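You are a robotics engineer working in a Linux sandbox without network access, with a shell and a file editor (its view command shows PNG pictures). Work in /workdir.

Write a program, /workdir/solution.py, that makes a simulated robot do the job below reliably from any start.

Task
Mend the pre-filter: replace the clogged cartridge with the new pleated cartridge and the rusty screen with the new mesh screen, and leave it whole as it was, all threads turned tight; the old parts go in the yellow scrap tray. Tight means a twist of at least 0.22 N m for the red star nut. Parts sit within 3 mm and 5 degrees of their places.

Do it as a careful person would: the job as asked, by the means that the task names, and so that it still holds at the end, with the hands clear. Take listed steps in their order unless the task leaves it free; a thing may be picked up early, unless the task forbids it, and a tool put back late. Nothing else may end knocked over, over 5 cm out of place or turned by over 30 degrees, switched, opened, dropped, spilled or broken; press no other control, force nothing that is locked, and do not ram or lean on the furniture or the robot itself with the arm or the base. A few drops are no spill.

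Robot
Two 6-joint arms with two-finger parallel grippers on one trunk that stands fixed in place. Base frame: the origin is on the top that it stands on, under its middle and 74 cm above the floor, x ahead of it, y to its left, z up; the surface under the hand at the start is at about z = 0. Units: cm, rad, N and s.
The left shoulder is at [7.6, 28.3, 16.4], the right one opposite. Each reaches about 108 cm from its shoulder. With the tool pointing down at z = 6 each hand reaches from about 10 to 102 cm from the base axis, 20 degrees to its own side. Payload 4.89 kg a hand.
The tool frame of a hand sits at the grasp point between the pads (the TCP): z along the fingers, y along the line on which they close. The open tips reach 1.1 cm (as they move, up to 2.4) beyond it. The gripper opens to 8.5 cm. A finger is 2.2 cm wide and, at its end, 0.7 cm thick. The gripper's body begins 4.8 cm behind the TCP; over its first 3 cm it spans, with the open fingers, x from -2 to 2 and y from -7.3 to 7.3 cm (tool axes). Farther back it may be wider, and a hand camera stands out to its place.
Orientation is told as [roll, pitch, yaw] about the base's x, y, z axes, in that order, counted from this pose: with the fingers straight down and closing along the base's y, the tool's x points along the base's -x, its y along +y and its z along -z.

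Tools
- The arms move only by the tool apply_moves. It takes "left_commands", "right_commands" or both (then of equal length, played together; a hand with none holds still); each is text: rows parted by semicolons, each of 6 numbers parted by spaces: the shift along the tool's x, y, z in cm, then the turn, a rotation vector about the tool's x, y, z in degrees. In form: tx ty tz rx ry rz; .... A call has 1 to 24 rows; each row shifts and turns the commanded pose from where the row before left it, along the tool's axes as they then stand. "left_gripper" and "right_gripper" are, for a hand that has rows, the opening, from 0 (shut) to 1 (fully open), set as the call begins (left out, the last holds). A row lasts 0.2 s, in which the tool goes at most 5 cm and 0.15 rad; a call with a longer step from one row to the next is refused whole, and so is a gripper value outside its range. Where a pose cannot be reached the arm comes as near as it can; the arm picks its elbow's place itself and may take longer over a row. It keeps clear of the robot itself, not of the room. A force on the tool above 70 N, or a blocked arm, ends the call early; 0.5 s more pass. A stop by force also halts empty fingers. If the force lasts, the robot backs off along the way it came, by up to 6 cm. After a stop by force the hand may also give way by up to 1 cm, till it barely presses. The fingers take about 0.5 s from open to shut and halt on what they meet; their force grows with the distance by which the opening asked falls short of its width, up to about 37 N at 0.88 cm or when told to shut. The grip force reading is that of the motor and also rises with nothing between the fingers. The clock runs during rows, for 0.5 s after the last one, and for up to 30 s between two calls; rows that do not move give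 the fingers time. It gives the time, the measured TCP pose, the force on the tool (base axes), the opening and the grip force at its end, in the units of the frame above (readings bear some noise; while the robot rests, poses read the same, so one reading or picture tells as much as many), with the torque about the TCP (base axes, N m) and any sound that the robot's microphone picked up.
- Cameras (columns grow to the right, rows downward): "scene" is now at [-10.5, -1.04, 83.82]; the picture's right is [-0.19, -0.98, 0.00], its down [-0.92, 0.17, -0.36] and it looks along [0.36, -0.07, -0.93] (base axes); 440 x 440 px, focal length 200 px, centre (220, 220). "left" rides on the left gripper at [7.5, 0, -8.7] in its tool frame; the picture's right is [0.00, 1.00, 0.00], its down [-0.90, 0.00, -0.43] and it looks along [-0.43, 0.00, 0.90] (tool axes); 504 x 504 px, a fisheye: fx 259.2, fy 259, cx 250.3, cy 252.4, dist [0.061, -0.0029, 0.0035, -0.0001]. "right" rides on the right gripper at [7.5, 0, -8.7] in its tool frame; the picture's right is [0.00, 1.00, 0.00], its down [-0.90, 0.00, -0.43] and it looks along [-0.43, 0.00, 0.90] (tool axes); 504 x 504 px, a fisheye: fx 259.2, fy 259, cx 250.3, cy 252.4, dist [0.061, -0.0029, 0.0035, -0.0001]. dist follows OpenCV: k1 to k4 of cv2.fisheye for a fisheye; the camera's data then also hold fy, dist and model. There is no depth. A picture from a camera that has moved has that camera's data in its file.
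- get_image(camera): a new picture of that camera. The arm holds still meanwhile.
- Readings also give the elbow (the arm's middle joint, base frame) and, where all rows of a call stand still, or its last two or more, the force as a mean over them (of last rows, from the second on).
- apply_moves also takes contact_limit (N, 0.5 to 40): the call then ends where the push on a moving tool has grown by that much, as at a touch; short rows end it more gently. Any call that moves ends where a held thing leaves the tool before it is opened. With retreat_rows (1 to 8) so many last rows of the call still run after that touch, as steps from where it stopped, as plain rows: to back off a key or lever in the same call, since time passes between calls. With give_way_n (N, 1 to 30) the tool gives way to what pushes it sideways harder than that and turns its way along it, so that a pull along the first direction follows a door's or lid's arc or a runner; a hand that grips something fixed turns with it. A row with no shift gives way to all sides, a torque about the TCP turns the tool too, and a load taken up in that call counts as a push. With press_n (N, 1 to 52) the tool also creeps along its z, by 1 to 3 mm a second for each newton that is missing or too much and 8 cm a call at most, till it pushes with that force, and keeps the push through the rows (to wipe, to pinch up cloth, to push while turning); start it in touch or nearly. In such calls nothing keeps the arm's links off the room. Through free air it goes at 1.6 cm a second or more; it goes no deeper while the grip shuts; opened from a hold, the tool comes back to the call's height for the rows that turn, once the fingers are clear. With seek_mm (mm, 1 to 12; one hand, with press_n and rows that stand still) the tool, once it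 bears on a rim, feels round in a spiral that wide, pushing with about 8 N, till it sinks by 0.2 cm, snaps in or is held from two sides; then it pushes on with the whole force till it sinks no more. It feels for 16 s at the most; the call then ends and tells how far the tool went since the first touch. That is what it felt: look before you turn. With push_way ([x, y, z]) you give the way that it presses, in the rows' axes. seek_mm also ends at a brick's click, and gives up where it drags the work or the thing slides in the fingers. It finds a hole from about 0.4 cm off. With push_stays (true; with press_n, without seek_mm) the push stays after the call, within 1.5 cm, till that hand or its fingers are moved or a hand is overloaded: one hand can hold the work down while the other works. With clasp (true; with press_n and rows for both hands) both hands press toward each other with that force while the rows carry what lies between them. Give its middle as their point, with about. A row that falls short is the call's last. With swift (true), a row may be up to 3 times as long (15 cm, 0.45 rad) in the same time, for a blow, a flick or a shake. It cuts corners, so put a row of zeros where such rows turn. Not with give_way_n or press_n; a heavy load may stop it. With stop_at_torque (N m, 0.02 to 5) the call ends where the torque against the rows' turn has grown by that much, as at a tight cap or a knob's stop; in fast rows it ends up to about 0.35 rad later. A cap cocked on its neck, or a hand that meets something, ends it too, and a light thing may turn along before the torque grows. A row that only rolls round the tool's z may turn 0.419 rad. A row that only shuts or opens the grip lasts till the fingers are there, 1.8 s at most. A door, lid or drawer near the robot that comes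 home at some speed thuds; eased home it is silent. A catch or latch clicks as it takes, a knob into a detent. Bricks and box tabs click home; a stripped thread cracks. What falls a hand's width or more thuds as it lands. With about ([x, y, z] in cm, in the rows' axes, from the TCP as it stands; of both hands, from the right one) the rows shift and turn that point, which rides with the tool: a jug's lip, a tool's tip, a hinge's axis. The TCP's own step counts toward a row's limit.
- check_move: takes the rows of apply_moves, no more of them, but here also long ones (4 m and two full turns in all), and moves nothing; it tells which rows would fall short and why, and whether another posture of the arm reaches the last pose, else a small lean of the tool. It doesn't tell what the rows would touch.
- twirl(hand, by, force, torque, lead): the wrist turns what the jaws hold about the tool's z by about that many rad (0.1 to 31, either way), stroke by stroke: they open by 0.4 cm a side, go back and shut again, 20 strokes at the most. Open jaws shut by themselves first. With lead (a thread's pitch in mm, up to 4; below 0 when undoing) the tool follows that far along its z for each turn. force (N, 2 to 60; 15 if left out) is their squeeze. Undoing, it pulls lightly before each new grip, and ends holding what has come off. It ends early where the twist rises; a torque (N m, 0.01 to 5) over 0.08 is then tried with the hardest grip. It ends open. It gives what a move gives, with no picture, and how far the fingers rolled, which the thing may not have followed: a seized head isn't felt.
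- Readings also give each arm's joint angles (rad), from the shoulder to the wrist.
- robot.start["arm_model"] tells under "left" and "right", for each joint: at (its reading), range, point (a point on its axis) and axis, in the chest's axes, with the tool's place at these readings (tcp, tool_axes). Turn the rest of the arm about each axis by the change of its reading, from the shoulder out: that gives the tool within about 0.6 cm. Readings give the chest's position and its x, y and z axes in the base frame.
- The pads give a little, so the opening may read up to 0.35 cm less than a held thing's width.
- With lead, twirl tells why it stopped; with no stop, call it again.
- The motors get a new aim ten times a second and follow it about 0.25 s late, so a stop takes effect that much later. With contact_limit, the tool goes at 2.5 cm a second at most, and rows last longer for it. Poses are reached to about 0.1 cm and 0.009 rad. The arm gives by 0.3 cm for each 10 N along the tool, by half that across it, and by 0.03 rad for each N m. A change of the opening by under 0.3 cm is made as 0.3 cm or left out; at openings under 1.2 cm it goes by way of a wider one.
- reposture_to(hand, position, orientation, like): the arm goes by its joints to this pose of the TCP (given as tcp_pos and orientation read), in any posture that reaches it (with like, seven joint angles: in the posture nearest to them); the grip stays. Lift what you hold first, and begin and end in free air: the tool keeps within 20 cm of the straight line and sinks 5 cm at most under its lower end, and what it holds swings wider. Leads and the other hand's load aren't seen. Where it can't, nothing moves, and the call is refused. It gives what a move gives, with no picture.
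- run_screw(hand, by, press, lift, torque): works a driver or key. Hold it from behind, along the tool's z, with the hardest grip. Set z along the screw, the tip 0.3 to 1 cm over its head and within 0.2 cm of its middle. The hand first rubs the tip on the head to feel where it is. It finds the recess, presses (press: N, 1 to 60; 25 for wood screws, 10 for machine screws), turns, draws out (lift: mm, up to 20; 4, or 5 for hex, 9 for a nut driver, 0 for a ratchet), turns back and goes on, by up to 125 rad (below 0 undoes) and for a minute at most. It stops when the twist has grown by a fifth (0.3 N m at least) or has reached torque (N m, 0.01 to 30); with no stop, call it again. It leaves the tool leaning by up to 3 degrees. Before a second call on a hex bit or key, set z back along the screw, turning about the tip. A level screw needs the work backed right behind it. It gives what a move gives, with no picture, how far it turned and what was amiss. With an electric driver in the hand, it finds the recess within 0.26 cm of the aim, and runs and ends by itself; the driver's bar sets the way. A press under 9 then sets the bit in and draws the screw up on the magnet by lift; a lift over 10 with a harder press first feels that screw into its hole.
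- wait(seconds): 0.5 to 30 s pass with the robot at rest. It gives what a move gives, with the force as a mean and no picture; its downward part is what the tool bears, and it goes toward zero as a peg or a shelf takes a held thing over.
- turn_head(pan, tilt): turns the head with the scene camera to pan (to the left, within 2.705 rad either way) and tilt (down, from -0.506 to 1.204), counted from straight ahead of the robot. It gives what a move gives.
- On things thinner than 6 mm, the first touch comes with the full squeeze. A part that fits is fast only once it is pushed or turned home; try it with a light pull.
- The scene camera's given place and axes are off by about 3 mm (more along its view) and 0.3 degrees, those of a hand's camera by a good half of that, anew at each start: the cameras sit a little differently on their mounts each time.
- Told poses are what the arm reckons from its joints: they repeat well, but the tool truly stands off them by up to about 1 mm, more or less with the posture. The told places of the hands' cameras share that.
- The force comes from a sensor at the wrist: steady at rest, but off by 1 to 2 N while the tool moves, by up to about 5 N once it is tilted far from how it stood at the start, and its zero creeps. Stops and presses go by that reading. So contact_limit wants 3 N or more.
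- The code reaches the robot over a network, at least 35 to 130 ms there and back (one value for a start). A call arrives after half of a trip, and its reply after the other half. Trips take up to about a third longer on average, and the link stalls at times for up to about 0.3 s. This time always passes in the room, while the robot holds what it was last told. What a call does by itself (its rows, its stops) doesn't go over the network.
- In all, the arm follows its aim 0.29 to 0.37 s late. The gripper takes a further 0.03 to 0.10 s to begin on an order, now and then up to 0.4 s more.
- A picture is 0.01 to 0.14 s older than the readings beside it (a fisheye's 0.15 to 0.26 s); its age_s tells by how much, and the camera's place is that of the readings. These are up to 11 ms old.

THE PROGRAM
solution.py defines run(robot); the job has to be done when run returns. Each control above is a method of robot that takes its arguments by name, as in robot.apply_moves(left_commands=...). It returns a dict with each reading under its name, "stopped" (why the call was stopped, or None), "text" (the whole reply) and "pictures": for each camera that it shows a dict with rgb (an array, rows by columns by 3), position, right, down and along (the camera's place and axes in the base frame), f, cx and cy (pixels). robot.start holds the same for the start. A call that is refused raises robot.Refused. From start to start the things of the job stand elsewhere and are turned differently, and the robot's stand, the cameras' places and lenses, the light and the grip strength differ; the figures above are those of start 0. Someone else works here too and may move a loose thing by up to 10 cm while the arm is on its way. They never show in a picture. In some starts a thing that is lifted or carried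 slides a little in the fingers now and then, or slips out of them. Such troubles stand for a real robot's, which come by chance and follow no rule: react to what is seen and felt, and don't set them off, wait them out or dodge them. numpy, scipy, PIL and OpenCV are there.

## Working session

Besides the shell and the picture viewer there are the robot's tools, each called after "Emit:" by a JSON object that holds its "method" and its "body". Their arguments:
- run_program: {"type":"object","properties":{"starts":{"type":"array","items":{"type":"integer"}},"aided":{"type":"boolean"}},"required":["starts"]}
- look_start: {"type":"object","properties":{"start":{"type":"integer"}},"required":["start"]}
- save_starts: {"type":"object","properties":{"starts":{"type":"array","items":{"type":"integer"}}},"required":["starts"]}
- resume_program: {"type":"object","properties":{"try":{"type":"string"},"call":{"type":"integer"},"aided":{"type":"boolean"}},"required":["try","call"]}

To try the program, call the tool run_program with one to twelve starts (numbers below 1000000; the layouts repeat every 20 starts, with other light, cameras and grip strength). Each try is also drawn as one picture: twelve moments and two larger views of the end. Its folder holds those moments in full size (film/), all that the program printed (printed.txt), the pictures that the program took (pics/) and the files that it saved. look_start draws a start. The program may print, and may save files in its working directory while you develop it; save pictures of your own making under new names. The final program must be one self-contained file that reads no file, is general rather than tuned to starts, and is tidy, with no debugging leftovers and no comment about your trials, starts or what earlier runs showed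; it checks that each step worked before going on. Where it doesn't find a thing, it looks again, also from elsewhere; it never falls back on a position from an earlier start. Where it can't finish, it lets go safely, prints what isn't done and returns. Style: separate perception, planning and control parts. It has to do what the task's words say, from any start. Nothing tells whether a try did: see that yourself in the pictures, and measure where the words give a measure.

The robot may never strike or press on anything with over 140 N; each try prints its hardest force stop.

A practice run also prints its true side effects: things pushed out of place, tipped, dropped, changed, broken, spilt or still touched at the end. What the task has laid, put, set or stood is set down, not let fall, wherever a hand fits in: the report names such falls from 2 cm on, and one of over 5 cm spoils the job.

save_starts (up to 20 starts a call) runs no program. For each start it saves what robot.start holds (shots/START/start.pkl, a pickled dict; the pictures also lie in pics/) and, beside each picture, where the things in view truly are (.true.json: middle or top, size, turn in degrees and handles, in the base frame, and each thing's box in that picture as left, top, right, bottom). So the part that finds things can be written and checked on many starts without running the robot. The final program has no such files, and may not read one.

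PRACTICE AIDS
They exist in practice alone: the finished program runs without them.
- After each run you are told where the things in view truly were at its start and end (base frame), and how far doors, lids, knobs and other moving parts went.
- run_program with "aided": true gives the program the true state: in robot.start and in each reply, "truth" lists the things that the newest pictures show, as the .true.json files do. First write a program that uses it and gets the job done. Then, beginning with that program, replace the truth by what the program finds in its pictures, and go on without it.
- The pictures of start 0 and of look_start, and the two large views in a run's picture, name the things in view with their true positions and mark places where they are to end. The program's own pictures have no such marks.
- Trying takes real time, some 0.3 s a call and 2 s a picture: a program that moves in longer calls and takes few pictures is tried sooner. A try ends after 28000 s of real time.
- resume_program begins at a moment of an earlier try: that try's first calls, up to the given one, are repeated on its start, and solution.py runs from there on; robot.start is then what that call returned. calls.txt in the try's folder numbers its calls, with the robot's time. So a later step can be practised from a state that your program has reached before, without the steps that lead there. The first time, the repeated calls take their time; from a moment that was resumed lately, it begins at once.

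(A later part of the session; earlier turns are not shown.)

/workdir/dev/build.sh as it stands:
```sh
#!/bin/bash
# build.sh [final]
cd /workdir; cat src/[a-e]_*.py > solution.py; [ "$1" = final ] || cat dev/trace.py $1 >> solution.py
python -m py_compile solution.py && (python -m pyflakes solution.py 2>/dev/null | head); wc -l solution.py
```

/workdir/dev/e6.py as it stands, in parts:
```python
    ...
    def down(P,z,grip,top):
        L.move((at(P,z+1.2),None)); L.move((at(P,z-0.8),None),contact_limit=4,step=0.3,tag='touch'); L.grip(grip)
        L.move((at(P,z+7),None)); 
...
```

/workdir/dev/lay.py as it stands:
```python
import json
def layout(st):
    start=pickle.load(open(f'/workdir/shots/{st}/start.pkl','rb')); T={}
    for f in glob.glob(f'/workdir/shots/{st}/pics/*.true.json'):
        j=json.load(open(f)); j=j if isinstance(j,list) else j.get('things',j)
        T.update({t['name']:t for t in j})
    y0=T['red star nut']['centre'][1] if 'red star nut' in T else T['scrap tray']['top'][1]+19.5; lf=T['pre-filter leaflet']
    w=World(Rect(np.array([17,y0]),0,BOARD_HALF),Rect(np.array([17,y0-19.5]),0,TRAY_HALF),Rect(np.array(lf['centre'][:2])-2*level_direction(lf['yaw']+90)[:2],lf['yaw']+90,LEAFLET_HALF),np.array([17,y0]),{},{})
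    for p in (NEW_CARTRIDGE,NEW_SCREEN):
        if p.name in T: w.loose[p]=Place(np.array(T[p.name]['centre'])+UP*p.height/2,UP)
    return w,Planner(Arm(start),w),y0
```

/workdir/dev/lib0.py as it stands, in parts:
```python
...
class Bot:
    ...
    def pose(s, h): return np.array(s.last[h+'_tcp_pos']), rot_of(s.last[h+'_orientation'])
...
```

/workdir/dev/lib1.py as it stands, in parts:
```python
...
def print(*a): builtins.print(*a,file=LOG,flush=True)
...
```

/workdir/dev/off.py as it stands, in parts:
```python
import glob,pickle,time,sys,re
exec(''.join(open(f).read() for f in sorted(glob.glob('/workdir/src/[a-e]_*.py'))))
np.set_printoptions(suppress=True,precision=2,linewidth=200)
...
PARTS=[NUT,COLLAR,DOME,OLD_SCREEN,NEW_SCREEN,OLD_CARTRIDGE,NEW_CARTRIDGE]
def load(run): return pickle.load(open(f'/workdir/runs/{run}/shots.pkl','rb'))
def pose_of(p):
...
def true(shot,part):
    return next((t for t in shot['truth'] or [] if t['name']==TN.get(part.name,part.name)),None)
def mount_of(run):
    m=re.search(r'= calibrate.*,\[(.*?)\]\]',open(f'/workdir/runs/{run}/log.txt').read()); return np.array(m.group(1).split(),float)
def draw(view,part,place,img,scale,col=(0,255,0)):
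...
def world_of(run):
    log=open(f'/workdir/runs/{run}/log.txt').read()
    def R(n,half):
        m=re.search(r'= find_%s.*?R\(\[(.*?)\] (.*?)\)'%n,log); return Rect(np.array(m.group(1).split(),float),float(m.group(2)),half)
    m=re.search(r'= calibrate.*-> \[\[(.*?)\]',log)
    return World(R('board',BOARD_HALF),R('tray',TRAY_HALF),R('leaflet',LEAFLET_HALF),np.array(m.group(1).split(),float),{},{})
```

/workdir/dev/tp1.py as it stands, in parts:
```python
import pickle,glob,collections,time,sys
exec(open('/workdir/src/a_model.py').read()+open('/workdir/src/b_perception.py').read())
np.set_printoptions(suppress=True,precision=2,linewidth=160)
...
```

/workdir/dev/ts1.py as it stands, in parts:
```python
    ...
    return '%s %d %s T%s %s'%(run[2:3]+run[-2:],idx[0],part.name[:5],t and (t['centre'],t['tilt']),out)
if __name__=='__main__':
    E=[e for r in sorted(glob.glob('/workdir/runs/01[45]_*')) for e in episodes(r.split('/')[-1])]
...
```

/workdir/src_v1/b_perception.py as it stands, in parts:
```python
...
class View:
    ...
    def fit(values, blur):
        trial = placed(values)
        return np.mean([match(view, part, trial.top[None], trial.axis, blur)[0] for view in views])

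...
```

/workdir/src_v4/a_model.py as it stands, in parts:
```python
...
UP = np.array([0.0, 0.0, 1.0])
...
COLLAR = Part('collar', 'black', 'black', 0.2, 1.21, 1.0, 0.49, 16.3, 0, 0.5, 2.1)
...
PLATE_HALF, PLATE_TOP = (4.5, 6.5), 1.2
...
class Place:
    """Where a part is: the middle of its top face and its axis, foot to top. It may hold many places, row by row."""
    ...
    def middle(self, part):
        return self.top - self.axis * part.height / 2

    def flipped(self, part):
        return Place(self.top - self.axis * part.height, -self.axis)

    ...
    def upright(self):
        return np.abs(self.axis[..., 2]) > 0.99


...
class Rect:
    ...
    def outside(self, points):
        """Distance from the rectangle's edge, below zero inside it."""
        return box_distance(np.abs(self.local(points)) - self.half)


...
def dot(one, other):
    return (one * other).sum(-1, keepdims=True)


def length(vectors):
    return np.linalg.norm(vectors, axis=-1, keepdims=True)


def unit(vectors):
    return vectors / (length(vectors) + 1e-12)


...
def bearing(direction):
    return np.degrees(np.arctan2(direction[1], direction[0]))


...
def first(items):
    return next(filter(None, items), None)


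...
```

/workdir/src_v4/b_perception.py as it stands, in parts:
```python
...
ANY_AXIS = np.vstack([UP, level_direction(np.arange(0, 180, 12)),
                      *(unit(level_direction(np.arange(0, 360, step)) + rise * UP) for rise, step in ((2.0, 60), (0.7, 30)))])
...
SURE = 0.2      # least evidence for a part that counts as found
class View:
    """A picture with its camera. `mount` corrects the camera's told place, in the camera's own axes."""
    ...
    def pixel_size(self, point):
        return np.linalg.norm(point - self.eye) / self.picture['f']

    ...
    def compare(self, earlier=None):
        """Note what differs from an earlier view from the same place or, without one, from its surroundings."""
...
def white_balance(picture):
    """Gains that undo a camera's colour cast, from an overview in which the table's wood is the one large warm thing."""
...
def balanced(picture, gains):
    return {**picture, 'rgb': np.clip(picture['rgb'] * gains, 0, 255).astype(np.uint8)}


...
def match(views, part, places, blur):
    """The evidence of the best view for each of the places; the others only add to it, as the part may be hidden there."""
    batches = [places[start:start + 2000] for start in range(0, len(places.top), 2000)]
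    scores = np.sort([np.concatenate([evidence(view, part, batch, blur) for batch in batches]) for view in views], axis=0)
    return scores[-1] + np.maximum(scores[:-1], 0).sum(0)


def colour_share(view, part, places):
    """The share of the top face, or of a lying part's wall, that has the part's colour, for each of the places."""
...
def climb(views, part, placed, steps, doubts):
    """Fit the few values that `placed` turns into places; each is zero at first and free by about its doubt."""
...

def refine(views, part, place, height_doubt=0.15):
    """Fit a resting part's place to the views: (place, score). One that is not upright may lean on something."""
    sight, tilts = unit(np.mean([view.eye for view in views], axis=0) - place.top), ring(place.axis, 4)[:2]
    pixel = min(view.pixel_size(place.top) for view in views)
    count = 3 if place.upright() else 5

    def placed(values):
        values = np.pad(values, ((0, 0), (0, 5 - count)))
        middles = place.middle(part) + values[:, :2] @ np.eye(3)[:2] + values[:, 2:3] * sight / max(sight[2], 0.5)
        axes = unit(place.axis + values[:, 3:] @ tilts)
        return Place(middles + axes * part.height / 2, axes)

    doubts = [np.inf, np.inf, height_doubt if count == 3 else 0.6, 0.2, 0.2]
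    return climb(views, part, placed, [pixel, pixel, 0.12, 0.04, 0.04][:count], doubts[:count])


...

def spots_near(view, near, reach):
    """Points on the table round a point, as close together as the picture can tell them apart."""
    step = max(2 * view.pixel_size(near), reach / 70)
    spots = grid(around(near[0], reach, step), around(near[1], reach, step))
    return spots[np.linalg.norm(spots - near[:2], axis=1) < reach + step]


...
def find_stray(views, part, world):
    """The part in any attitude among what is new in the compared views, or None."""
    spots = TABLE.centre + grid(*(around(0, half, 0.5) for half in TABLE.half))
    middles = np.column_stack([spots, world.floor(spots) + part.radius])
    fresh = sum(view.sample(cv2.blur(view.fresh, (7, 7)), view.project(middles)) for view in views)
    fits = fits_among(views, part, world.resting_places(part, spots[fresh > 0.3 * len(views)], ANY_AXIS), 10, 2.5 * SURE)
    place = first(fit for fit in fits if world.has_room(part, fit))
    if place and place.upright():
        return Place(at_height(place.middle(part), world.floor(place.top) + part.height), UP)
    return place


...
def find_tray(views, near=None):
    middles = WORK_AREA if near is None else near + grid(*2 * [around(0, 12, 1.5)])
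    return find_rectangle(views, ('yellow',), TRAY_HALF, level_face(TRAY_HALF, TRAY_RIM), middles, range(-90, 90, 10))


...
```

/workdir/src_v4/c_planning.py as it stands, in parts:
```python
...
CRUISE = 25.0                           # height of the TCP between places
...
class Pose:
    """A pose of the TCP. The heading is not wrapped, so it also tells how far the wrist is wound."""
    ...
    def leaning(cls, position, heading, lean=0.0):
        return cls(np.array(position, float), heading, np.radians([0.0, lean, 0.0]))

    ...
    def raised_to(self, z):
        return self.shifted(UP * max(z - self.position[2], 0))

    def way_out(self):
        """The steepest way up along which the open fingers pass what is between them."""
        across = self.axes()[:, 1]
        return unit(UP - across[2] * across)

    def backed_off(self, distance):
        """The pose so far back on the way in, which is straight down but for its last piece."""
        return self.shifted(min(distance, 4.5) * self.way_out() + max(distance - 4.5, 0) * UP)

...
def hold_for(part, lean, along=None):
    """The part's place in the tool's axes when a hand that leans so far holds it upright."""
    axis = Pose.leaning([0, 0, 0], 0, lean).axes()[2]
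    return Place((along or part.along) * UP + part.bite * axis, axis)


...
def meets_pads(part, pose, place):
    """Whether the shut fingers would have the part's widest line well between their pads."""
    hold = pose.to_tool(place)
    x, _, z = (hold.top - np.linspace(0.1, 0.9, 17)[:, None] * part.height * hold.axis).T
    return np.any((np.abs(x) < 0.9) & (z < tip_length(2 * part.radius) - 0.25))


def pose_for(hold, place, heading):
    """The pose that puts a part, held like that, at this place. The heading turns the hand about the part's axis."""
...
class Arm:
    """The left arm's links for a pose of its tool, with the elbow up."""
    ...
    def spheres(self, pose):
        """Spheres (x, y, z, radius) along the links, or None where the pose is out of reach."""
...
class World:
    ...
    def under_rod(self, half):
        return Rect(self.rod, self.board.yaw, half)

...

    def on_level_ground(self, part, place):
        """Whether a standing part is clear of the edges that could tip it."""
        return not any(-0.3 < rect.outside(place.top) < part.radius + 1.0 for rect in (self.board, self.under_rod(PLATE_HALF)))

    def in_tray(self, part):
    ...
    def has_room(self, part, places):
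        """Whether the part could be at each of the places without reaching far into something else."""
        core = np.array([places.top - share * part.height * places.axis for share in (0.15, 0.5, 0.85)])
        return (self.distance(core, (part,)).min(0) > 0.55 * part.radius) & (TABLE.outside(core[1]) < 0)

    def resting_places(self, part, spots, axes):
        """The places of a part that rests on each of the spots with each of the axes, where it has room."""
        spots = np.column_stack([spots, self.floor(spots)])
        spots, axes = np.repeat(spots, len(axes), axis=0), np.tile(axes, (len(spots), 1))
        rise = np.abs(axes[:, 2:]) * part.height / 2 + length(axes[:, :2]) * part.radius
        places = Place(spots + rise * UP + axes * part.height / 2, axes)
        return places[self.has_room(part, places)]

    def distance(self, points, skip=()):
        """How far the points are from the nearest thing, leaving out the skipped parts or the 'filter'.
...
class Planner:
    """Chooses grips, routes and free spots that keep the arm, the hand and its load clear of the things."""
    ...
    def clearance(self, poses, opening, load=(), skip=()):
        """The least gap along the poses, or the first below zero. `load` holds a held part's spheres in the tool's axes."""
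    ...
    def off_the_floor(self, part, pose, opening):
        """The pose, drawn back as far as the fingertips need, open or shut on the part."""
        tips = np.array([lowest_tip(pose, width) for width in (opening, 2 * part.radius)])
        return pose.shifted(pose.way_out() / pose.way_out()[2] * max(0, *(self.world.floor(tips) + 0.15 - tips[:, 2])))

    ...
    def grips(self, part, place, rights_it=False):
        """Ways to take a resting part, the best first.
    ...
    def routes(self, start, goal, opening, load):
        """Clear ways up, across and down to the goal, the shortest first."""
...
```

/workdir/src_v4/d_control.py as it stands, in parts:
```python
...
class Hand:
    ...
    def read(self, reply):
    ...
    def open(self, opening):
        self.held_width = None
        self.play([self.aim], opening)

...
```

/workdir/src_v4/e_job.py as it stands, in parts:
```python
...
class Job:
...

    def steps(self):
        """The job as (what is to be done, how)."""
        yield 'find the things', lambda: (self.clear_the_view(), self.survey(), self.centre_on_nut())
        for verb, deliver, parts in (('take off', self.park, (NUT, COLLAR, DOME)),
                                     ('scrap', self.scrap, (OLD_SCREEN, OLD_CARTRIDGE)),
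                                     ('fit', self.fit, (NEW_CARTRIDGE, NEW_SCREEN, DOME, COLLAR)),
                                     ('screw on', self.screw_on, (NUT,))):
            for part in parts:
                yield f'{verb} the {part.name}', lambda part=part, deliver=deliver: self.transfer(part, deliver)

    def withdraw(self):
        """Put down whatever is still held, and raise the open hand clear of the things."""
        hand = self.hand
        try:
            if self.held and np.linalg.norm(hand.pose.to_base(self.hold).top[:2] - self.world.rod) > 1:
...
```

```bash
cd /workdir; cat dev/tq3.py; cat > dev/tq5.py <<'E'
exec(open('/workdir/dev/off.py').read())
start=pickle.load(open('/workdir/shots/0/start.pkl','rb'))
for run,part,places in (('019_start86',COLLAR,[Place(np.array([50.12,-28.01,0.87]),np.array([0.06,-0.92,-0.38])),Place(np.array([50.1,-27.4,1.21]),np.array([0.06,-0.998,0]))]),('019_start92',COLLAR,[Place(np.array([48.6,-20.3,1.0]),UP)])):
    w=world_of(run); pl=Planner(Arm(start),w); print(w.leaflet)
    for p in places:
        w.loose[part]=p
        G=list(pl.grips(part,p)); print(len(G))
        for g in G[:6]:
            r=list(pl.routes(Pose.leaning([29,-16,36],0),g.pose.backed_off(7.5),g.opening,[]))
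            print('  ',g.pose.position,g.pose.heading,np.degrees(g.pose.swing),len(r))
E
python dev/tq5.py
```

```text
# coverage of grips for parts that have rolled till something stopped them
exec(open('/workdir/dev/off.py').read()); exec(open('/workdir/dev/lay.py').read())
from multiprocessing import Pool
from collections import Counter
def one(seed):
    rng=np.random.default_rng(seed); w,P,y0=layout(seed%20)
    part=[NUT,COLLAR,DOME,DOME,NEW_SCREEN,NEW_CARTRIDGE][seed//20%6]
    for p in (NUT,COLLAR,DOME)[:{NUT:0,COLLAR:1,DOME:2}.get(part,3)]:
        w.loose[p]=next(pl for pl in P.parking_places(p) if P.approaches(p,hold_for(p,0),pl))
    w.loose.pop(part,None)
    def gap(pl):
        pts=pl.top-np.linspace(0,1,5)[:,None]*part.height*pl.axis
        rim=(pts[:,None]+part.radius*ring(pl.axis,24)).reshape(-1,3)
        return min(w.distance(rim).min(), (rim[:,2]-w.floor(rim)).min()+0.05)
    while True:
        b=rng.uniform(0,360); ax=level_direction(b); xy=np.array([rng.uniform(12,36),y0+rng.uniform(-15,22)])
        pls=w.resting_places(part,xy[None],[ax])
        if len(pls.top) and gap(pls[0])>0: pl=pls[0]; break
    way=np.cross(UP,ax); hit='free'
    for k in range(int(rng.uniform(0,18)/0.1)):
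        n=Place(pl.top+0.1*way,ax)
        if gap(n)<0: hit='stopped'; break
        pl=n
    if hit=='stopped' and w.leaflet.outside(pl.middle(part))<part.height/2+part.radius and part.height>2:
        ax=np.r_[w.leaflet.axes()[1],0]*rng.choice([-1,1]); loc=w.leaflet.local(pl.middle(part)); hit='leaflet'
        mid=at_height(w.leaflet.centre+np.array([-LEAFLET_HALF[0]-part.radius*0.58-0.1,loc[1]])@w.leaflet.axes(),part.radius); n=Place(mid+ax*part.height/2,ax)
        if gap(n)>-0.2: pl=n
    t0=time.time(); g=next(P.grips(part,pl),None); t=time.time()-t0
    kind='none' if g is None else ('snug' if g.opening<opening_for(part) else 'wide')+('R' if abs(lean_of(g.pose.to_tool(g.place)))<60 else 'P')
    return part.name[:4],hit,kind,t,(pl.middle(part)-[0,y0,0]).round(0)[:2],round(bearing(pl.axis))
R=Pool(2).map(one,range(240))
for k,v in sorted(Counter(r[:3] for r in R).items()): print(*k,v,end=' | ')
print('\nmax t',max(r[3] for r in R)); print([(r[0],r[1][0],*map(int,r[4]),r[5]) for r in R if r[2]=='none'])
Rect(centre=array([47.35,  7.  ]), yaw=-8.0, half=(7.65, 21.0))
0
0
Rect(centre=array([44.85,  9.9 ]), yaw=1.0, half=(7.65, 21.0))
10
   [ 47.61 -20.66   2.79] -160.0 [ 0. 30.  0.] 6
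   [ 47.57 -20.48   2.79] -170.0 [ 0. 30.  0.] 6
   [ 47.69 -20.82   2.79] -150.0 [ 0. 30. -0.] 5
   [ 47.55 -20.3    2.79] -180.0 [ 0. 30.  0.] 6
   [ 47.57 -20.12   2.79] -190.0 [-0. 30.  0.] 6
   [ 47.65 -20.64   2.79] -160.0 [ 0. 30.  0.] 6
```

```bash
cd /workdir; cat > dev/tq5.py <<'E'
exec(open('/workdir/dev/off.py').read())
start=pickle.load(open('/workdir/shots/0/start.pkl','rb'))
w=world_of('019_start86'); pl=Planner(Arm(start),w); part=COLLAR; place=Place(np.array([50.1,-27.4,1.21]),np.array([0.06,-0.998,0]))
w.loose[part]=place
for lean in (-35,55,90,-90):
  for end in (place,place.flipped(part)):
    hold=hold_for(part,lean)
    for heading in np.arange(-220,140,10)+bearing(end.axis):
        pose=pose_for(hold,end,heading); roll=np.degrees(np.arccos(pose.way_out()[2]))
        if np.linalg.norm(pose.swing)>np.radians(65) or roll>15: continue
        pose=pl.off_the_floor(part,pose,4.6)
        out=[]
        for q in (pose,pose.backed_off(4.5).raised_to(CRUISE)):
            L=pl.arm.spheres(q)
            if L is None: out.append('reach'); continue
            d=w.distance(L[:,:3])-L[:,3]-1; out.append('%.1f@%s'%(d.min(),L[d.argmin()][:3].round(0)))
        print(lean,end.axis.round(1),'h%.0f'%pose.heading,np.degrees(pose.swing).round(),out,meets_pads(part,pose,end),round(pl.clearance([pose],4.6,skip=(part,)),1))
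E
python dev/tq5.py
```

```text
-35 [ 0.1 -1.   0. ] h-87 [-9. 55. -5.] ['reach', 'reach'] True -inf
-35 [ 0.1 -1.   0. ] h-87 [ 0. 55.  0.] ['reach', 'reach'] True -inf
-35 [ 0.1 -1.   0. ] h-87 [ 9. 55.  5.] ['reach', 'reach'] True -inf
-35 [-0.1  1.  -0. ] h93 [-9. 55. -5.] ['-9.6@[50. 10.  9.]', '3.3@[49. 10. 31.]'] True -9.6
-35 [-0.1  1.  -0. ] h93 [-0. 55. -0.] ['-10.8@[51. 11. 10.]', '2.6@[51. 11. 32.]'] True -10.8
-35 [-0.1  1.  -0. ] h93 [ 9. 55.  5.] ['-11.8@[53. 11. 10.]', '1.5@[ 52. -13.  33.]'] True -11.8
55 [ 0.1 -1.   0. ] h93 [ 10. -35.  -3.] ['reach', 'reach'] True -inf
55 [ 0.1 -1.   0. ] h93 [ -0. -35.   0.] ['reach', 'reach'] True -inf
55 [ 0.1 -1.   0. ] h93 [-10. -35.   3.] ['reach', 'reach'] True -inf
55 [-0.1  1.  -0. ] h-87 [ 10. -35.  -3.] ['-5.8@[49.  4. 17.]', '8.2@[ 46. -18.  36.]'] True -5.8
55 [-0.1  1.  -0. ] h-87 [  0. -35.   0.] ['-7.4@[52.  5. 18.]', '6.6@[ 50. -18.  37.]'] True -7.4
55 [-0.1  1.  -0. ] h-87 [-10. -35.   3.] ['-9.2@[55.  6. 19.]', '5.0@[ 53. -17.  36.]'] True -9.2
90 [ 0.1 -1.   0. ] h93 [10.  0.  0.] ['-4.2@[ 57. -11.  28.]', '7.2@[59. -9. 50.]'] True -4.2
90 [ 0.1 -1.   0. ] h93 [-0.  0.  0.] ['-5.0@[ 54. -10.  28.]', '11.7@[ 54. -10.  49.]'] True -5.0
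90 [ 0.1 -1.   0. ] h93 [-10.   0.  -0.] ['-4.4@[ 51. -10.  26.]', '14.3@[ 46. -27.  39.]'] True -4.4
90 [-0.1  1.  -0. ] h-87 [10.  0.  0.] ['-4.4@[ 51. -10.  26.]', '14.3@[ 46. -27.  39.]'] True -4.4
90 [-0.1  1.  -0. ] h-87 [-0.  0. -0.] ['-5.0@[ 54. -10.  28.]', '11.7@[ 54. -10.  49.]'] True -5.0
90 [-0.1  1.  -0. ] h-87 [-10.   0.  -0.] ['-4.2@[ 57. -11.  28.]', '7.2@[59. -9. 50.]'] True -4.2
-90 [ 0.1 -1.   0. ] h-87 [-10.  -0.   0.] ['-4.2@[ 57. -11.  28.]', '7.2@[59. -9. 50.]'] True -4.2
-90 [ 0.1 -1.   0. ] h-87 [ 0. -0. -0.] ['-5.0@[ 54. -10.  28.]', '11.7@[ 54. -10.  49.]'] True -5.0
-90 [ 0.1 -1.   0. ] h-87 [10. -0. -0.] ['-4.4@[ 51. -10.  26.]', '14.3@[ 46. -27.  39.]'] True -4.4
-90 [-0.1  1.  -0. ] h93 [-10.  -0.   0.] ['-4.4@[ 51. -10.  26.]', '14.3@[ 46. -27.  39.]'] True -4.4
-90 [-0.1  1.  -0. ] h93 [ 0. -0. -0.] ['-5.0@[ 54. -10.  28.]', '11.7@[ 54. -10.  49.]'] True -5.0
-90 [-0.1  1.  -0. ] h93 [10. -0. -0.] ['-4.2@[ 57. -11.  28.]', '7.2@[59. -9. 50.]'] True -4.2
```

```bash
cd /workdir; cat > dev/ts3.py <<'E'
# offline check of find_stray on the recorded searches; argv: src dir
import sys
exec(open('/workdir/dev/off.py').read().replace('/workdir/src/','/workdir/%s/'%sys.argv[1]))
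from multiprocessing import Pool
def episodes(run):
    log=open(f'/workdir/runs/{run}/log.txt').read(); out=[]; last=None
    for m in re.finditer(r'= find_stray \[(.*?)\] (.*?) -> .*?(TRUE \[(.*?)\].*)?\n',log):
        if m.group(4) and m.group(4)!=last:
            out.append((run,[int(v) for v in re.findall(r'\d+',m.group(1))],next(p for p in PARTS if p.name==m.group(2))))
        last=m.group(4)
    return out
def setup(ep):
    run,idx,part=ep; S=load(run); m=mount_of(run); w=world_of(run); g=white_balance(S[0]['pic'])
    views=[]
    for i in idx:
        v=View(balanced(S[i]['pic'],g),m); d=[np.linalg.norm(np.array(S[k]['pic']['position'])-S[i]['pic']['position']) for k in range(3)]
        views.append(v.compare(View(balanced(S[int(np.argmin(d))]['pic'],g),m) if min(d)<2 else None))
    if len(views)==3:
        tr,sc=find_tray(views[1:],w.tray.centre)
        if sc>0.5: w.tray=tr
    T={}
    for i in idx:
        for p in PARTS:
            t=true(S[i],p)
            if t: T[p]=t
    for p,t in T.items():
        c=np.array(t['centre'],float)
        if p is not part and np.linalg.norm(c[:2]-w.rod)>1 and (t['tilt']<20 or t['tilt']>175): w.loose[p]=Place(c+UP*p.height/2,UP)
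    return views,w,T.get(part)
def one(ep):
    run,idx,part=ep
    try: views,w,t=setup(ep)
    except Exception as e: return None
    if not t or np.linalg.norm(np.array(t['centre'][:2])-w.rod)<1: return None
    pl=find_stray(views,part,w); tt=min(t['tilt'],180-t['tilt'])
    if pl is None: return (run[1:3]+'_'+run[-2:],idx[0],part.name[:4],t['centre'],tt,None,None)
    return (run[1:3]+'_'+run[-2:],idx[0],part.name[:4],t['centre'],tt,round(float(np.degrees(np.arccos(min(1,abs(pl.axis[2])))))),round(float(np.linalg.norm(pl.middle(part)-t['centre'])),2))
if __name__=='__main__':
    E=[e for r in sorted(glob.glob('/workdir/runs/01[4-9]_*')+glob.glob('/workdir/runs/02*_*')) if glob.glob(r+'/shots.pkl') for e in episodes(r.split('/')[-1])]
    with Pool(2) as p: R=[r for r in p.imap(one,E) if r]
    pickle.dump(R,open('/workdir/dev/ts3_%s.pkl'%sys.argv[1],'wb'))
    ok=[r for r in R if r[5] is not None]
    print(len(R),'none',len(R)-len(ok),'err pct',np.percentile([r[6] for r in ok],[50,80,95]),'tilt err',np.percentile([abs(r[5]-r[4]) for r in ok],[50,80,95]))
    for r in R:
        if r[5] is None or r[6]>0.65 or abs(r[5]-r[4])>12: print(*r)
E
python - <<'E'
p='/workdir/src/b_perception.py'; s=open(p).read()
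old=s[s.index("def refine("):s.index("def spots_near")]
new='''def refine(views, part, place, height_doubt=0.15, propped=False):
    """Fit a resting part's place to the views: (place, score). One that is not upright may turn, and if propped, tilt."""
    sight, turn = unit(np.mean([view.eye for view in views], axis=0) - place.top), unit(np.cross(UP, place.axis))
    pixel = min(view.pixel_size(place.top) for view in views)
    count = 3 if place.upright() else 5 if propped else 4

    def placed(values):
        values = np.pad(values, ((0, 0), (0, 5 - count)))
        middles = place.middle(part) + values[:, :2] @ np.eye(3)[:2] + values[:, 2:3] * sight / max(sight[2], 0.5)
        axes = unit(place.axis + values[:, 3:] @ [turn, np.cross(place.axis, turn)])
        return Place(middles + axes * part.height / 2, axes)

    doubts = [np.inf, np.inf, 0.6 if count == 5 else height_doubt, 0.2, 0.2]
    return climb(views, part, placed, [pixel, pixel, 0.12, 0.04, 0.04][:count], doubts[:count])


def fits_among(views, part, places, world=None, count=3, least=SURE):
    """Fit the part to the views from the likeliest few of many places. Returns the good fits, the best first."""
    share = np.max([colour_share(view, part, places) for view in views], axis=0)
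    places, share = places[share > 0.55], share[share > 0.55]
    if not len(share):
        return []
    scores = share * (match(views, part, places, 2.5) + 1)
    fits = []
    while len(fits) < count and scores.max() > 0:
        guess = places[scores.argmax()]
        fits.append(refine(views, part, guess, propped=world and world.could_prop(part, guess)))
        alike = (length(places.middle(part) - guess.middle(part)) < part.radius) & (np.abs(dot(places.axis, guess.axis)) > 0.95)
        scores[alike[:, 0]] = 0
    fits.sort(key=lambda fit: fit[1] + 0.25 * fit[0].upright(), reverse=True)
    return [place for place, score in fits if score > least]


'''
s=s.replace(old,new)
s=s.replace("""    fits = fits_among(views, part, world.resting_places(part, spots[fresh > 0.3 * len(views)], ANY_AXIS), 10, 2.5 * SURE)
    place = first(fit for fit in fits if world.has_room(part, fit))""","""    places = world.resting_places(part, spots[fresh > 0.3 * len(views)], ANY_AXIS)
    place = first(fit for fit in fits_among(views, part, places, world, 10, 2.5 * SURE) if world.has_room(part, fit))""")
open(p,'w').write(s)
p='/workdir/src/c_planning.py'; s=open(p).read()
s=s.replace('''    def on_level_ground(self, part, place):
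        """Whether a standing part is clear of the edges that could tip it."""
        return not any(-0.3 < rect.outside(place.top) < part.radius + 1.0 for rect in (self.board, self.under_rod(PLATE_HALF)))
''','''    def steps(self):
        """The rectangles at whose edges the ground steps down."""
        return self.board, self.under_rod(PLATE_HALF)

    def on_level_ground(self, part, place):
        """Whether a standing part is clear of the edges that could tip it."""
        return not any(-0.3 < rect.outside(place.top) < part.radius + 1.0 for rect in self.steps())

    def could_prop(self, part, places):
        """Whether there is something for the part to lean on at each of the places."""
        middles = places.middle(part)
        gaps = [self.distance(middles, (part,)), *(np.abs(rect.outside(middles)) for rect in self.steps())]
        return np.min(gaps, axis=0) < np.hypot(part.radius, part.height / 2) + 0.7
''')
s=s.replace('''        """The places of a part that rests on each of the spots with each of the axes, where it has room."""''','''        """The places of a part that rests on each of the spots with each of the axes, where it can do so."""''')
s=s.replace('''        return places[self.has_room(part, places)]
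''','''        steady = places.upright() | (axes[:, 2] == 0) | self.could_prop(part, places)
        return places[steady & self.has_room(part, places)]
''')
open(p,'w').write(s)
E
(time python dev/ts3.py src_v4) 2>&1 | grep -v '^$\|user\|sys'
```

```text
103 none 2 err pct [0.21 0.35 0.63] tilt err [ 0.  4. 18.]
16_82 33 coll [31.1, -19.0, 0.5] 0 40 0.28
16_83 53 plea [12.3, 21.5, 3.4] 0 None None
18_85 11 clog [21.1, -27.7, 4.2] 57 50 0.71
18_86 3 mesh [28.0, 21.6, 2.7] 15 None None
18_87 7 coll [27.9, -8.3, 0.8] 18 0 0.33
19_86 28 coll [50.1, -26.9, 1.2] 90 68 0.66
19_88 24 dome [33.4, -2.6, 2.8] 90 86 1.24
19_89 6 star [27.5, -11.3, 1.4] 19 0 0.65
19_92 13 coll [48.1, -19.8, 0.5] 0 44 0.63
19_92 18 coll [48.6, -20.3, 0.5] 0 46 0.65
real	5m53.430s
```

```bash
cd /workdir; (time python dev/ts3.py src) 2>&1 | grep -v '^$\|user\|sys'
```

```text
103 none 2 err pct [0.2  0.32 0.59] tilt err [0. 2. 7.]
15_81 41 dome [45.4, -20.9, 2.8] 90 86 0.67
16_83 53 plea [12.3, 21.5, 3.4] 0 None None
18_85 11 clog [21.1, -27.7, 4.2] 57 50 0.71
18_86 3 mesh [28.0, 21.6, 2.7] 15 None None
18_87 7 coll [27.9, -8.3, 0.8] 18 0 0.33
19_88 24 dome [33.4, -2.6, 2.8] 90 86 1.25
19_92 18 coll [48.6, -20.3, 0.5] 0 0 0.76
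real	4m26.131s
```

```bash
cd /workdir; grep -n "could_prop\|def steps" src/*.py; sed -i 's/    def steps(self):\n        """The rectangles/XX/' src/c_planning.py; python - <<'E'
p='/workdir/src/c_planning.py'; s=open(p).read()
s=s.replace("def steps(self):","def ledges(self):").replace("self.steps()","self.ledges()")
open(p,'w').write(s)
E
grep -n "ledges" src/*.py; dev/build.sh; ls runs | tail -3
```

```text
src/b_perception.py:208:        fits.append(refine(views, part, guess, propped=world and world.could_prop(part, guess)))
src/c_planning.py:205:    def steps(self):
src/c_planning.py:213:    def could_prop(self, part, places):
src/c_planning.py:240:        steady = places.upright() | (axes[:, 2] == 0) | self.could_prop(part, places)
src/e_job.py:483:    def steps(self):
src/c_planning.py:205:    def ledges(self):
src/c_planning.py:211:        return not any(-0.3 < rect.outside(place.top) < part.radius + 1.0 for rect in self.ledges())
src/c_planning.py:216:        gaps = [self.distance(middles, (part,)), *(np.abs(rect.outside(middles)) for rect in self.ledges())]
1572 solution.py
019_start91
019_start92
019_start93
```

Emit:
{"method": "run_program", "body": {"starts": [101,102,103,104,105,106,107,108,109,110,111,112], "aided": true}}

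```text
start 101: the program ran to its end; ended at 591 s after 326 calls; force stops 0; side effects: none; picture: runs/020_start101/film.png
truly, at the start (base frame, cm): pleated cartridge middle [10.1, 23.6, 3.4], turned 62.0 degrees; mesh screen middle [22.3, 25.6, 2.9], turned 178.0 degrees; clear sight dome middle [17.0, 5.5, 9.9], turned -90.0 degrees; black sealing collar middle [17.0, 5.5, 15.8], turned -90.0 degrees; red star nut middle [17.0, 5.5, 17.2], turned -90.0 degrees; clogged cartridge middle [17.0, 5.5, 7.4], turned -90.0 degrees; rusty screen middle [17.0, 5.5, 12.4], turned -90.0 degrees; scrap tray top [17.0, -14.0, 1.0], turned -90.0 degrees; pre-filter leaflet middle [49.0, 5.9, 13.3], turned -95.0 degrees
truly, at the end (base frame, cm): mesh screen middle [16.8, 5.5, 12.4], turned 179.0 degrees; clear sight dome middle [16.8, 5.5, 9.9], turned -91.0 degrees; black sealing collar middle [16.8, 5.5, 15.8], turned -98.0 degrees; red star nut middle [16.9, 5.5, 17.2], turned -149.0 degrees; clogged cartridge middle [19.6, -12.8, 3.8], turned -90.0 degrees; rusty screen middle [13.4, -14.7, 3.3], turned -91.0 degrees; scrap tray top [17.0, -14.0, 1.0], turned -90.0 degrees; brass pre-filter head middle [16.9, 5.5, 9.2], turned -90.0 degrees; blue service board middle [17.0, 5.5, 0.3], turned -90.0 degrees; yellow scrap tray middle [17.0, -14.0, 2.1], turned -90.0 degrees; pre-filter leaflet middle [49.0, 5.9, 13.3], turned -95.0 degrees
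!aim_an@160 (13,22)0/0 e0.2
t 591 real 1348 shots 40

start 102: the program ran to its end; ended at 614 s after 339 calls; force stops 0; side effects: none; picture: runs/020_start102/film.png
truly, at the start (base frame, cm): pleated cartridge middle [28.1, 22.7, 3.2], turned 70.0 degrees; mesh screen middle [10.4, 24.6, 2.9], turned 147.0 degrees; clear sight dome middle [17.0, 0.5, 9.9], turned -90.0 degrees; red star nut middle [17.0, 0.5, 17.2], turned -90.0 degrees; clogged cartridge middle [17.0, 0.5, 7.4], turned -90.0 degrees; rusty screen middle [17.0, 0.5, 12.4], turned -90.0 degrees; scrap tray top [17.0, -19.0, 1.0], turned -90.0 degrees; pre-filter leaflet middle [48.1, 5.3, 13.3], turned -91.0 degrees
truly, at the end (base frame, cm): mesh screen middle [17.1, 0.5, 12.4], turned 157.0 degrees; clear sight dome middle [17.0, 0.5, 9.9], turned -85.0 degrees; black sealing collar middle [17.1, 0.5, 15.8], turned -88.0 degrees; red star nut middle [17.1, 0.5, 17.2], turned -153.0 degrees; clogged cartridge middle [20.4, -18.2, 3.8], turned -91.0 degrees; rusty screen middle [14.5, -20.3, 3.3], turned -90.0 degrees; scrap tray top [17.0, -19.0, 1.0], turned -90.0 degrees; brass pre-filter head middle [17.1, 0.5, 9.2], turned -90.0 degrees; blue service board middle [17.0, 0.5, 0.3], turned -90.0 degrees; yellow scrap tray middle [17.0, -19.0, 2.1], turned -90.0 degrees; pre-filter leaflet middle [48.1, 5.3, 13.3], turned -91.0 degrees
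R
t 614 real 1357 shots 36

start 103: the program ran to its end; ended at 595 s after 341 calls; force stops 0; side effects: none; picture: runs/020_start103/film.png
truly, at the start (base frame, cm): pleated cartridge middle [12.1, 21.3, 3.4], turned -164.0 degrees; mesh screen middle [10.2, 11.3, 2.9], turned -126.0 degrees; clear sight dome middle [17.0, 0.5, 9.9], turned -90.0 degrees; black sealing collar middle [17.0, 0.5, 15.8], turned -90.0 degrees; red star nut middle [17.0, 0.5, 17.2], turned -90.0 degrees; clogged cartridge middle [17.0, 0.5, 7.4], turned -90.0 degrees; rusty screen middle [17.0, 0.5, 12.4], turned -90.0 degrees; scrap tray top [17.0, -19.0, 1.0], turned -90.0 degrees; pre-filter leaflet middle [49.6, 10.3, 13.3], turned -103.0 degrees
truly, at the end (base frame, cm): mesh screen middle [17.1, 0.5, 12.4], turned 161.0 degrees; clear sight dome middle [17.1, 0.4, 9.9], turned -91.0 degrees; black sealing collar middle [17.1, 0.4, 15.8], turned -89.0 degrees; red star nut middle [17.1, 0.5, 17.2], turned -90.0 degrees; clogged cartridge middle [20.4, -17.5, 3.8], turned -91.0 degrees; rusty screen middle [14.4, -19.5, 3.3], turned -90.0 degrees; scrap tray top [17.0, -19.0, 1.0], turned -90.0 degrees; brass pre-filter head middle [17.1, 0.5, 9.2], turned -90.0 degrees; blue service board middle [17.0, 0.5, 0.3], turned -90.0 degrees; yellow scrap tray middle [17.0, -19.0, 2.1], turned -90.0 degrees; pre-filter leaflet middle [49.6, 10.3, 13.3], turned -103.0 degrees
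!aim_an@158 (20,12)0/0 e0.1
t 595 real 1315 shots 40

start 104: the program ran to its end; ended at 575 s after 328 calls; force stops 0; side effects: none; picture: runs/020_start104/film.png
truly, at the start (base frame, cm): pleated cartridge middle [13.4, 17.5, 3.4], turned -74.0 degrees; mesh screen middle [28.3, 23.1, 2.6], turned 82.0 degrees; clear sight dome middle [17.0, 0.5, 9.9], turned -90.0 degrees; black sealing collar middle [17.0, 0.5, 15.8], turned -90.0 degrees; red star nut middle [17.0, 0.5, 17.2], turned -90.0 degrees; clogged cartridge middle [17.0, 0.5, 7.4], turned -90.0 degrees; rusty screen middle [17.0, 0.5, 12.4], turned -90.0 degrees; scrap tray top [17.0, -19.0, 1.0], turned -90.0 degrees; pre-filter leaflet middle [48.8, 7.5, 13.3], turned -83.0 degrees
truly, at the end (base frame, cm): mesh screen middle [17.0, 0.6, 12.4], turned 89.0 degrees; clear sight dome middle [16.9, 0.5, 9.9], turned -85.0 degrees; black sealing collar middle [17.0, 0.5, 15.8], turned -87.0 degrees; red star nut middle [17.0, 0.6, 17.2], turned -157.0 degrees; clogged cartridge middle [20.1, -18.0, 3.7], turned -90.0 degrees; rusty screen middle [14.1, -19.9, 3.2], turned -90.0 degrees; scrap tray top [17.0, -19.0, 1.0], turned -90.0 degrees; brass pre-filter head middle [17.0, 0.6, 9.2], turned -90.0 degrees; blue service board middle [17.0, 0.5, 0.3], turned -90.0 degrees; yellow scrap tray middle [17.0, -19.0, 2.1], turned -90.0 degrees; pre-filter leaflet middle [48.8, 7.5, 13.3], turned -83.0 degrees
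R
t 575 real 1255 shots 36

start 105: the program ran to its end; ended at 586 s after 323 calls; force stops 0; side effects: none; picture: runs/020_start105/film.png
truly, at the start (base frame, cm): pleated cartridge middle [9.2, 6.3, 3.4], turned -179.0 degrees; mesh screen middle [12.9, 15.2, 2.9], turned 91.0 degrees; clear sight dome middle [17.0, -4.5, 9.9], turned -90.0 degrees; black sealing collar middle [17.0, -4.5, 15.8], turned -90.0 degrees; red star nut middle [17.0, -4.5, 17.2], turned -90.0 degrees; clogged cartridge middle [17.0, -4.5, 7.4], turned -90.0 degrees; rusty screen middle [17.0, -4.5, 12.4], turned -90.0 degrees; scrap tray top [17.0, -24.0, 1.0], turned -90.0 degrees; pre-filter leaflet middle [45.4, 0.7, 13.3], turned -91.0 degrees
truly, at the end (base frame, cm): mesh screen middle [17.1, -4.4, 12.4], turned 89.0 degrees; clear sight dome middle [17.2, -4.4, 9.9], turned -91.0 degrees; black sealing collar middle [17.2, -4.4, 15.8], turned -90.0 degrees; red star nut middle [17.1, -4.4, 17.2], turned -149.0 degrees; clogged cartridge middle [20.2, -24.5, 3.8], turned -100.0 degrees; rusty screen middle [14.0, -22.6, 3.3], turned -90.0 degrees; scrap tray top [17.0, -24.0, 1.0], turned -90.0 degrees; brass pre-filter head middle [17.1, -4.4, 9.2], turned -90.0 degrees; blue service board middle [17.0, -4.5, 0.3], turned -90.0 degrees; yellow scrap tray middle [17.0, -24.0, 2.1], turned -90.0 degrees; pre-filter leaflet middle [45.4, 0.7, 13.3], turned -91.0 degrees

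t 586 real 1323 shots 33

start 106: the program ran to its end; ended at 608 s after 334 calls; force stops 0; side effects: none; picture: runs/020_start106/film.png
truly, at the start (base frame, cm): pleated cartridge middle [9.9, 19.4, 3.4], turned -105.0 degrees; mesh screen middle [28.0, 21.6, 2.7], turned 124.0 degrees; clear sight dome middle [17.0, 0.5, 9.9], turned -90.0 degrees; red star nut middle [17.0, 0.5, 17.2], turned -90.0 degrees; clogged cartridge middle [17.0, 0.5, 7.4], turned -90.0 degrees; rusty screen middle [17.0, 0.5, 12.4], turned -90.0 degrees; scrap tray top [17.0, -19.0, 1.0], turned -90.0 degrees; pre-filter leaflet middle [49.2, 6.8, 13.3], turned -97.0 degrees
truly, at the end (base frame, cm): mesh screen middle [17.2, 0.4, 12.4], turned 107.0 degrees; clear sight dome middle [17.2, 0.4, 9.9], turned -96.0 degrees; black sealing collar middle [17.2, 0.4, 15.8], turned -89.0 degrees; red star nut middle [17.2, 0.4, 17.2], turned -155.0 degrees; clogged cartridge middle [19.7, -17.8, 3.8], turned -94.0 degrees; rusty screen middle [13.8, -19.9, 3.3], turned -90.0 degrees; scrap tray top [17.0, -19.0, 1.0], turned -90.0 degrees; brass pre-filter head middle [17.2, 0.4, 9.2], turned -89.0 degrees; blue service board middle [17.1, 0.5, 0.3], turned -90.0 degrees; yellow scrap tray middle [17.0, -19.0, 2.1], turned -90.0 degrees; pre-filter leaflet middle [49.2, 6.8, 13.3], turned -97.0 degrees
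R
t 608 real 1428 shots 36

start 107: the program ran to its end; ended at 638 s after 350 calls; force stops 0; side effects: none; picture: runs/020_start107/film.png
truly, at the start (base frame, cm): pleated cartridge middle [28.3, 22.7, 3.1], turned -97.0 degrees; mesh screen middle [16.5, 24.3, 2.9], turned -86.0 degrees; clear sight dome middle [17.0, 5.5, 9.9], turned -90.0 degrees; red star nut middle [17.0, 5.5, 17.2], turned -90.0 degrees; clogged cartridge middle [17.0, 5.5, 7.4], turned -90.0 degrees; rusty screen middle [17.0, 5.5, 12.4], turned -90.0 degrees; scrap tray top [17.0, -14.0, 1.0], turned -90.0 degrees; pre-filter leaflet middle [48.7, 7.9, 13.3], turned -95.0 degrees
truly, at the end (base frame, cm): mesh screen middle [17.0, 5.4, 12.4], turned -86.0 degrees; clear sight dome middle [17.0, 5.4, 9.9], turned -96.0 degrees; black sealing collar middle [17.1, 5.4, 15.8], turned -88.0 degrees; red star nut middle [17.0, 5.4, 17.2], turned -147.0 degrees; clogged cartridge middle [19.9, -12.4, 3.8], turned -91.0 degrees; rusty screen middle [14.0, -14.2, 3.3], turned -90.0 degrees; scrap tray top [17.0, -14.0, 1.0], turned -90.0 degrees; brass pre-filter head middle [17.0, 5.4, 9.2], turned -90.0 degrees; blue service board middle [17.0, 5.5, 0.3], turned -90.0 degrees; yellow scrap tray middle [17.0, -14.0, 2.1], turned -90.0 degrees; pre-filter leaflet middle [48.7, 7.9, 13.3], turned -95.0 degrees
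R | plea@144 (29,23)0/13 e0.6 R
t 638 real 1367 shots 41

start 108: the program ran to its end; ended at 609 s after 335 calls; force stops 0; side effects: none; picture: runs/020_start108/film.png
truly, at the start (base frame, cm): pleated cartridge middle [15.6, 17.7, 3.4], turned 38.0 degrees; mesh screen middle [28.0, 20.2, 2.7], turned -44.0 degrees; clear sight dome middle [17.0, 0.5, 9.9], turned -90.0 degrees; black sealing collar middle [17.0, 0.5, 15.8], turned -90.0 degrees; red star nut middle [17.0, 0.5, 17.2], turned -90.0 degrees; clogged cartridge middle [17.0, 0.5, 7.4], turned -90.0 degrees; rusty screen middle [17.0, 0.5, 12.4], turned -90.0 degrees; scrap tray top [17.0, -19.0, 1.0], turned -90.0 degrees; pre-filter leaflet middle [49.7, 3.3, 13.3], turned -99.0 degrees
truly, at the end (base frame, cm): mesh screen middle [17.0, 0.4, 12.4], turned -52.0 degrees; clear sight dome middle [17.1, 0.5, 9.9], turned -91.0 degrees; black sealing collar middle [17.0, 0.5, 15.8], turned -88.0 degrees; red star nut middle [17.0, 0.5, 17.2], turned -152.0 degrees; clogged cartridge middle [20.0, -20.4, 3.7], turned -100.0 degrees; rusty screen middle [14.1, -18.5, 3.2], turned -91.0 degrees; scrap tray top [17.0, -19.0, 1.0], turned -90.0 degrees; brass pre-filter head middle [17.0, 0.5, 9.2], turned -90.0 degrees; blue service board middle [17.0, 0.5, 0.3], turned -90.0 degrees; yellow scrap tray middle [17.0, -19.0, 2.1], turned -90.0 degrees; pre-filter leaflet middle [49.7, 3.3, 13.3], turned -99.0 degrees
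R
t 609 real 1315 shots 36

start 109: the program ran to its end; ended at 626 s after 321 calls; force stops 0; side effects: none; picture: runs/020_start109/film.png
truly, at the start (base frame, cm): pleated cartridge middle [9.8, 10.8, 3.4], turned 172.0 degrees; mesh screen middle [16.6, 22.5, 2.9], turned 18.0 degrees; clear sight dome middle [17.0, 0.5, 9.9], turned -90.0 degrees; black sealing collar middle [17.0, 0.5, 15.8], turned -90.0 degrees; red star nut middle [17.0, 0.5, 17.2], turned -90.0 degrees; clogged cartridge middle [17.0, 0.5, 7.4], turned -90.0 degrees; rusty screen middle [17.0, 0.5, 12.4], turned -90.0 degrees; scrap tray top [17.0, -19.0, 1.0], turned -90.0 degrees; pre-filter leaflet middle [48.6, 7.7, 13.3], turned -88.0 degrees
truly, at the end (base frame, cm): mesh screen middle [17.3, 0.5, 12.4], turned 17.0 degrees; clear sight dome middle [17.3, 0.5, 9.9], turned -89.0 degrees; black sealing collar middle [17.3, 0.5, 15.8], turned -89.0 degrees; red star nut middle [17.2, 0.5, 17.2], turned -97.0 degrees; clogged cartridge middle [20.0, -17.9, 3.8], turned -91.0 degrees; rusty screen middle [14.0, -20.0, 3.3], turned -90.0 degrees; scrap tray top [17.0, -19.0, 1.0], turned -90.0 degrees; brass pre-filter head middle [17.2, 0.5, 9.2], turned -90.0 degrees; blue service board middle [17.1, 0.5, 0.3], turned -90.0 degrees; yellow scrap tray middle [17.0, -19.0, 2.1], turned -90.0 degrees; pre-filter leaflet middle [48.6, 7.7, 13.3], turned -88.0 degrees

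t 626 real 1512 shots 33

start 110: the program ran to its end; ended at 541 s after 307 calls; force stops 0; side effects: none; picture: runs/020_start110/film.png
truly, at the start (base frame, cm): pleated cartridge middle [8.6, 14.0, 3.4], turned -68.0 degrees; mesh screen middle [21.6, 17.5, 2.9], turned 90.0 degrees; clear sight dome middle [17.0, 0.5, 9.9], turned -90.0 degrees; black sealing collar middle [17.0, 0.5, 15.8], turned -90.0 degrees; red star nut middle [17.0, 0.5, 17.2], turned -90.0 degrees; clogged cartridge middle [17.0, 0.5, 7.4], turned -90.0 degrees; rusty screen middle [17.0, 0.5, 12.4], turned -90.0 degrees; scrap tray top [17.0, -19.0, 1.0], turned -90.0 degrees; pre-filter leaflet middle [49.5, 6.1, 13.3], turned -86.0 degrees
truly, at the end (base frame, cm): pleated cartridge middle [16.9, 0.5, 7.4], turned -78.0 degrees; mesh screen middle [16.9, 0.6, 12.4], turned 89.0 degrees; clear sight dome middle [16.8, 0.5, 9.9], turned -85.0 degrees; black sealing collar middle [16.9, 0.5, 15.8], turned -88.0 degrees; red star nut middle [16.9, 0.5, 17.2], turned -64.0 degrees; clogged cartridge middle [19.5, -20.2, 3.8], turned -101.0 degrees; rusty screen middle [13.7, -18.4, 3.3], turned -90.0 degrees; scrap tray top [17.0, -19.0, 1.0], turned -90.0 degrees; brass pre-filter head middle [16.9, 0.5, 9.2], turned -90.0 degrees; blue service board middle [17.0, 0.5, 0.3], turned -90.0 degrees; yellow scrap tray middle [17.0, -19.0, 2.1], turned -90.0 degrees; pre-filter leaflet middle [49.5, 6.1, 13.3], turned -86.0 degrees

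t 541 real 1235 shots 33

start 111: the program ran to its end; ended at 595 s after 311 calls; force stops 0; side effects: none; picture: runs/020_start111/film.png
truly, at the start (base frame, cm): pleated cartridge middle [25.6, 22.7, 3.4], turned 95.0 degrees; mesh screen middle [11.9, 23.9, 2.9], turned -3.0 degrees; clear sight dome middle [17.0, 5.5, 9.9], turned -90.0 degrees; black sealing collar middle [17.0, 5.5, 15.8], turned -90.0 degrees; red star nut middle [17.0, 5.5, 17.2], turned -90.0 degrees; clogged cartridge middle [17.0, 5.5, 7.4], turned -90.0 degrees; rusty screen middle [17.0, 5.5, 12.4], turned -90.0 degrees; scrap tray top [17.0, -14.0, 1.0], turned -90.0 degrees; pre-filter leaflet middle [47.5, 10.3, 13.3], turned -89.0 degrees
truly, at the end (base frame, cm): mesh screen middle [17.0, 5.4, 12.4], turned -5.0 degrees; clear sight dome middle [17.1, 5.3, 9.9], turned -91.0 degrees; black sealing collar middle [17.0, 5.4, 15.8], turned -134.0 degrees; red star nut middle [17.0, 5.4, 17.2], turned -96.0 degrees; clogged cartridge middle [20.3, -14.9, 3.8], turned -110.0 degrees; rusty screen middle [14.3, -13.1, 3.3], turned -90.0 degrees; scrap tray top [17.0, -14.0, 1.0], turned -90.0 degrees; brass pre-filter head middle [17.0, 5.4, 9.2], turned -90.0 degrees; blue service board middle [17.0, 5.5, 0.3], turned -90.0 degrees; yellow scrap tray middle [17.0, -14.0, 2.1], turned -90.0 degrees; pre-filter leaflet middle [47.5, 10.3, 13.3], turned -89.0 degrees

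t 595 real 1364 shots 33

start 112: the program ran to its end; ended at 600 s after 312 calls; force stops 0; side effects: none; picture: runs/020_start112/film.png
truly, at the start (base frame, cm): pleated cartridge middle [13.0, 19.4, 3.4], turned 170.0 degrees; mesh screen middle [22.6, 24.9, 2.9], turned 8.0 degrees; clear sight dome middle [17.0, 0.5, 9.9], turned -90.0 degrees; black sealing collar middle [17.0, 0.5, 15.8], turned -90.0 degrees; red star nut middle [17.0, 0.5, 17.2], turned -90.0 degrees; clogged cartridge middle [17.0, 0.5, 7.4], turned -90.0 degrees; rusty screen middle [17.0, 0.5, 12.4], turned -90.0 degrees; scrap tray top [17.0, -19.0, 1.0], turned -90.0 degrees; pre-filter leaflet middle [46.4, 9.8, 13.3], turned -88.0 degrees
truly, at the end (base frame, cm): mesh screen middle [17.0, 0.4, 12.4], turned 4.0 degrees; clear sight dome middle [17.0, 0.4, 9.9], turned -95.0 degrees; black sealing collar middle [16.9, 0.4, 15.8], turned -89.0 degrees; red star nut middle [17.0, 0.4, 17.2], turned -153.0 degrees; clogged cartridge middle [20.1, -18.7, 3.8], turned -90.0 degrees; rusty screen middle [14.2, -20.6, 3.3], turned -90.0 degrees; scrap tray top [17.0, -19.0, 1.0], turned -90.0 degrees; brass pre-filter head middle [17.0, 0.4, 9.2], turned -90.0 degrees; blue service board middle [17.0, 0.5, 0.3], turned -90.0 degrees; yellow scrap tray middle [17.0, -19.0, 2.1], turned -90.0 degrees; pre-filter leaflet middle [46.4, 9.8, 13.3], turned -88.0 degrees

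t 600 real 1338 shots 33
```

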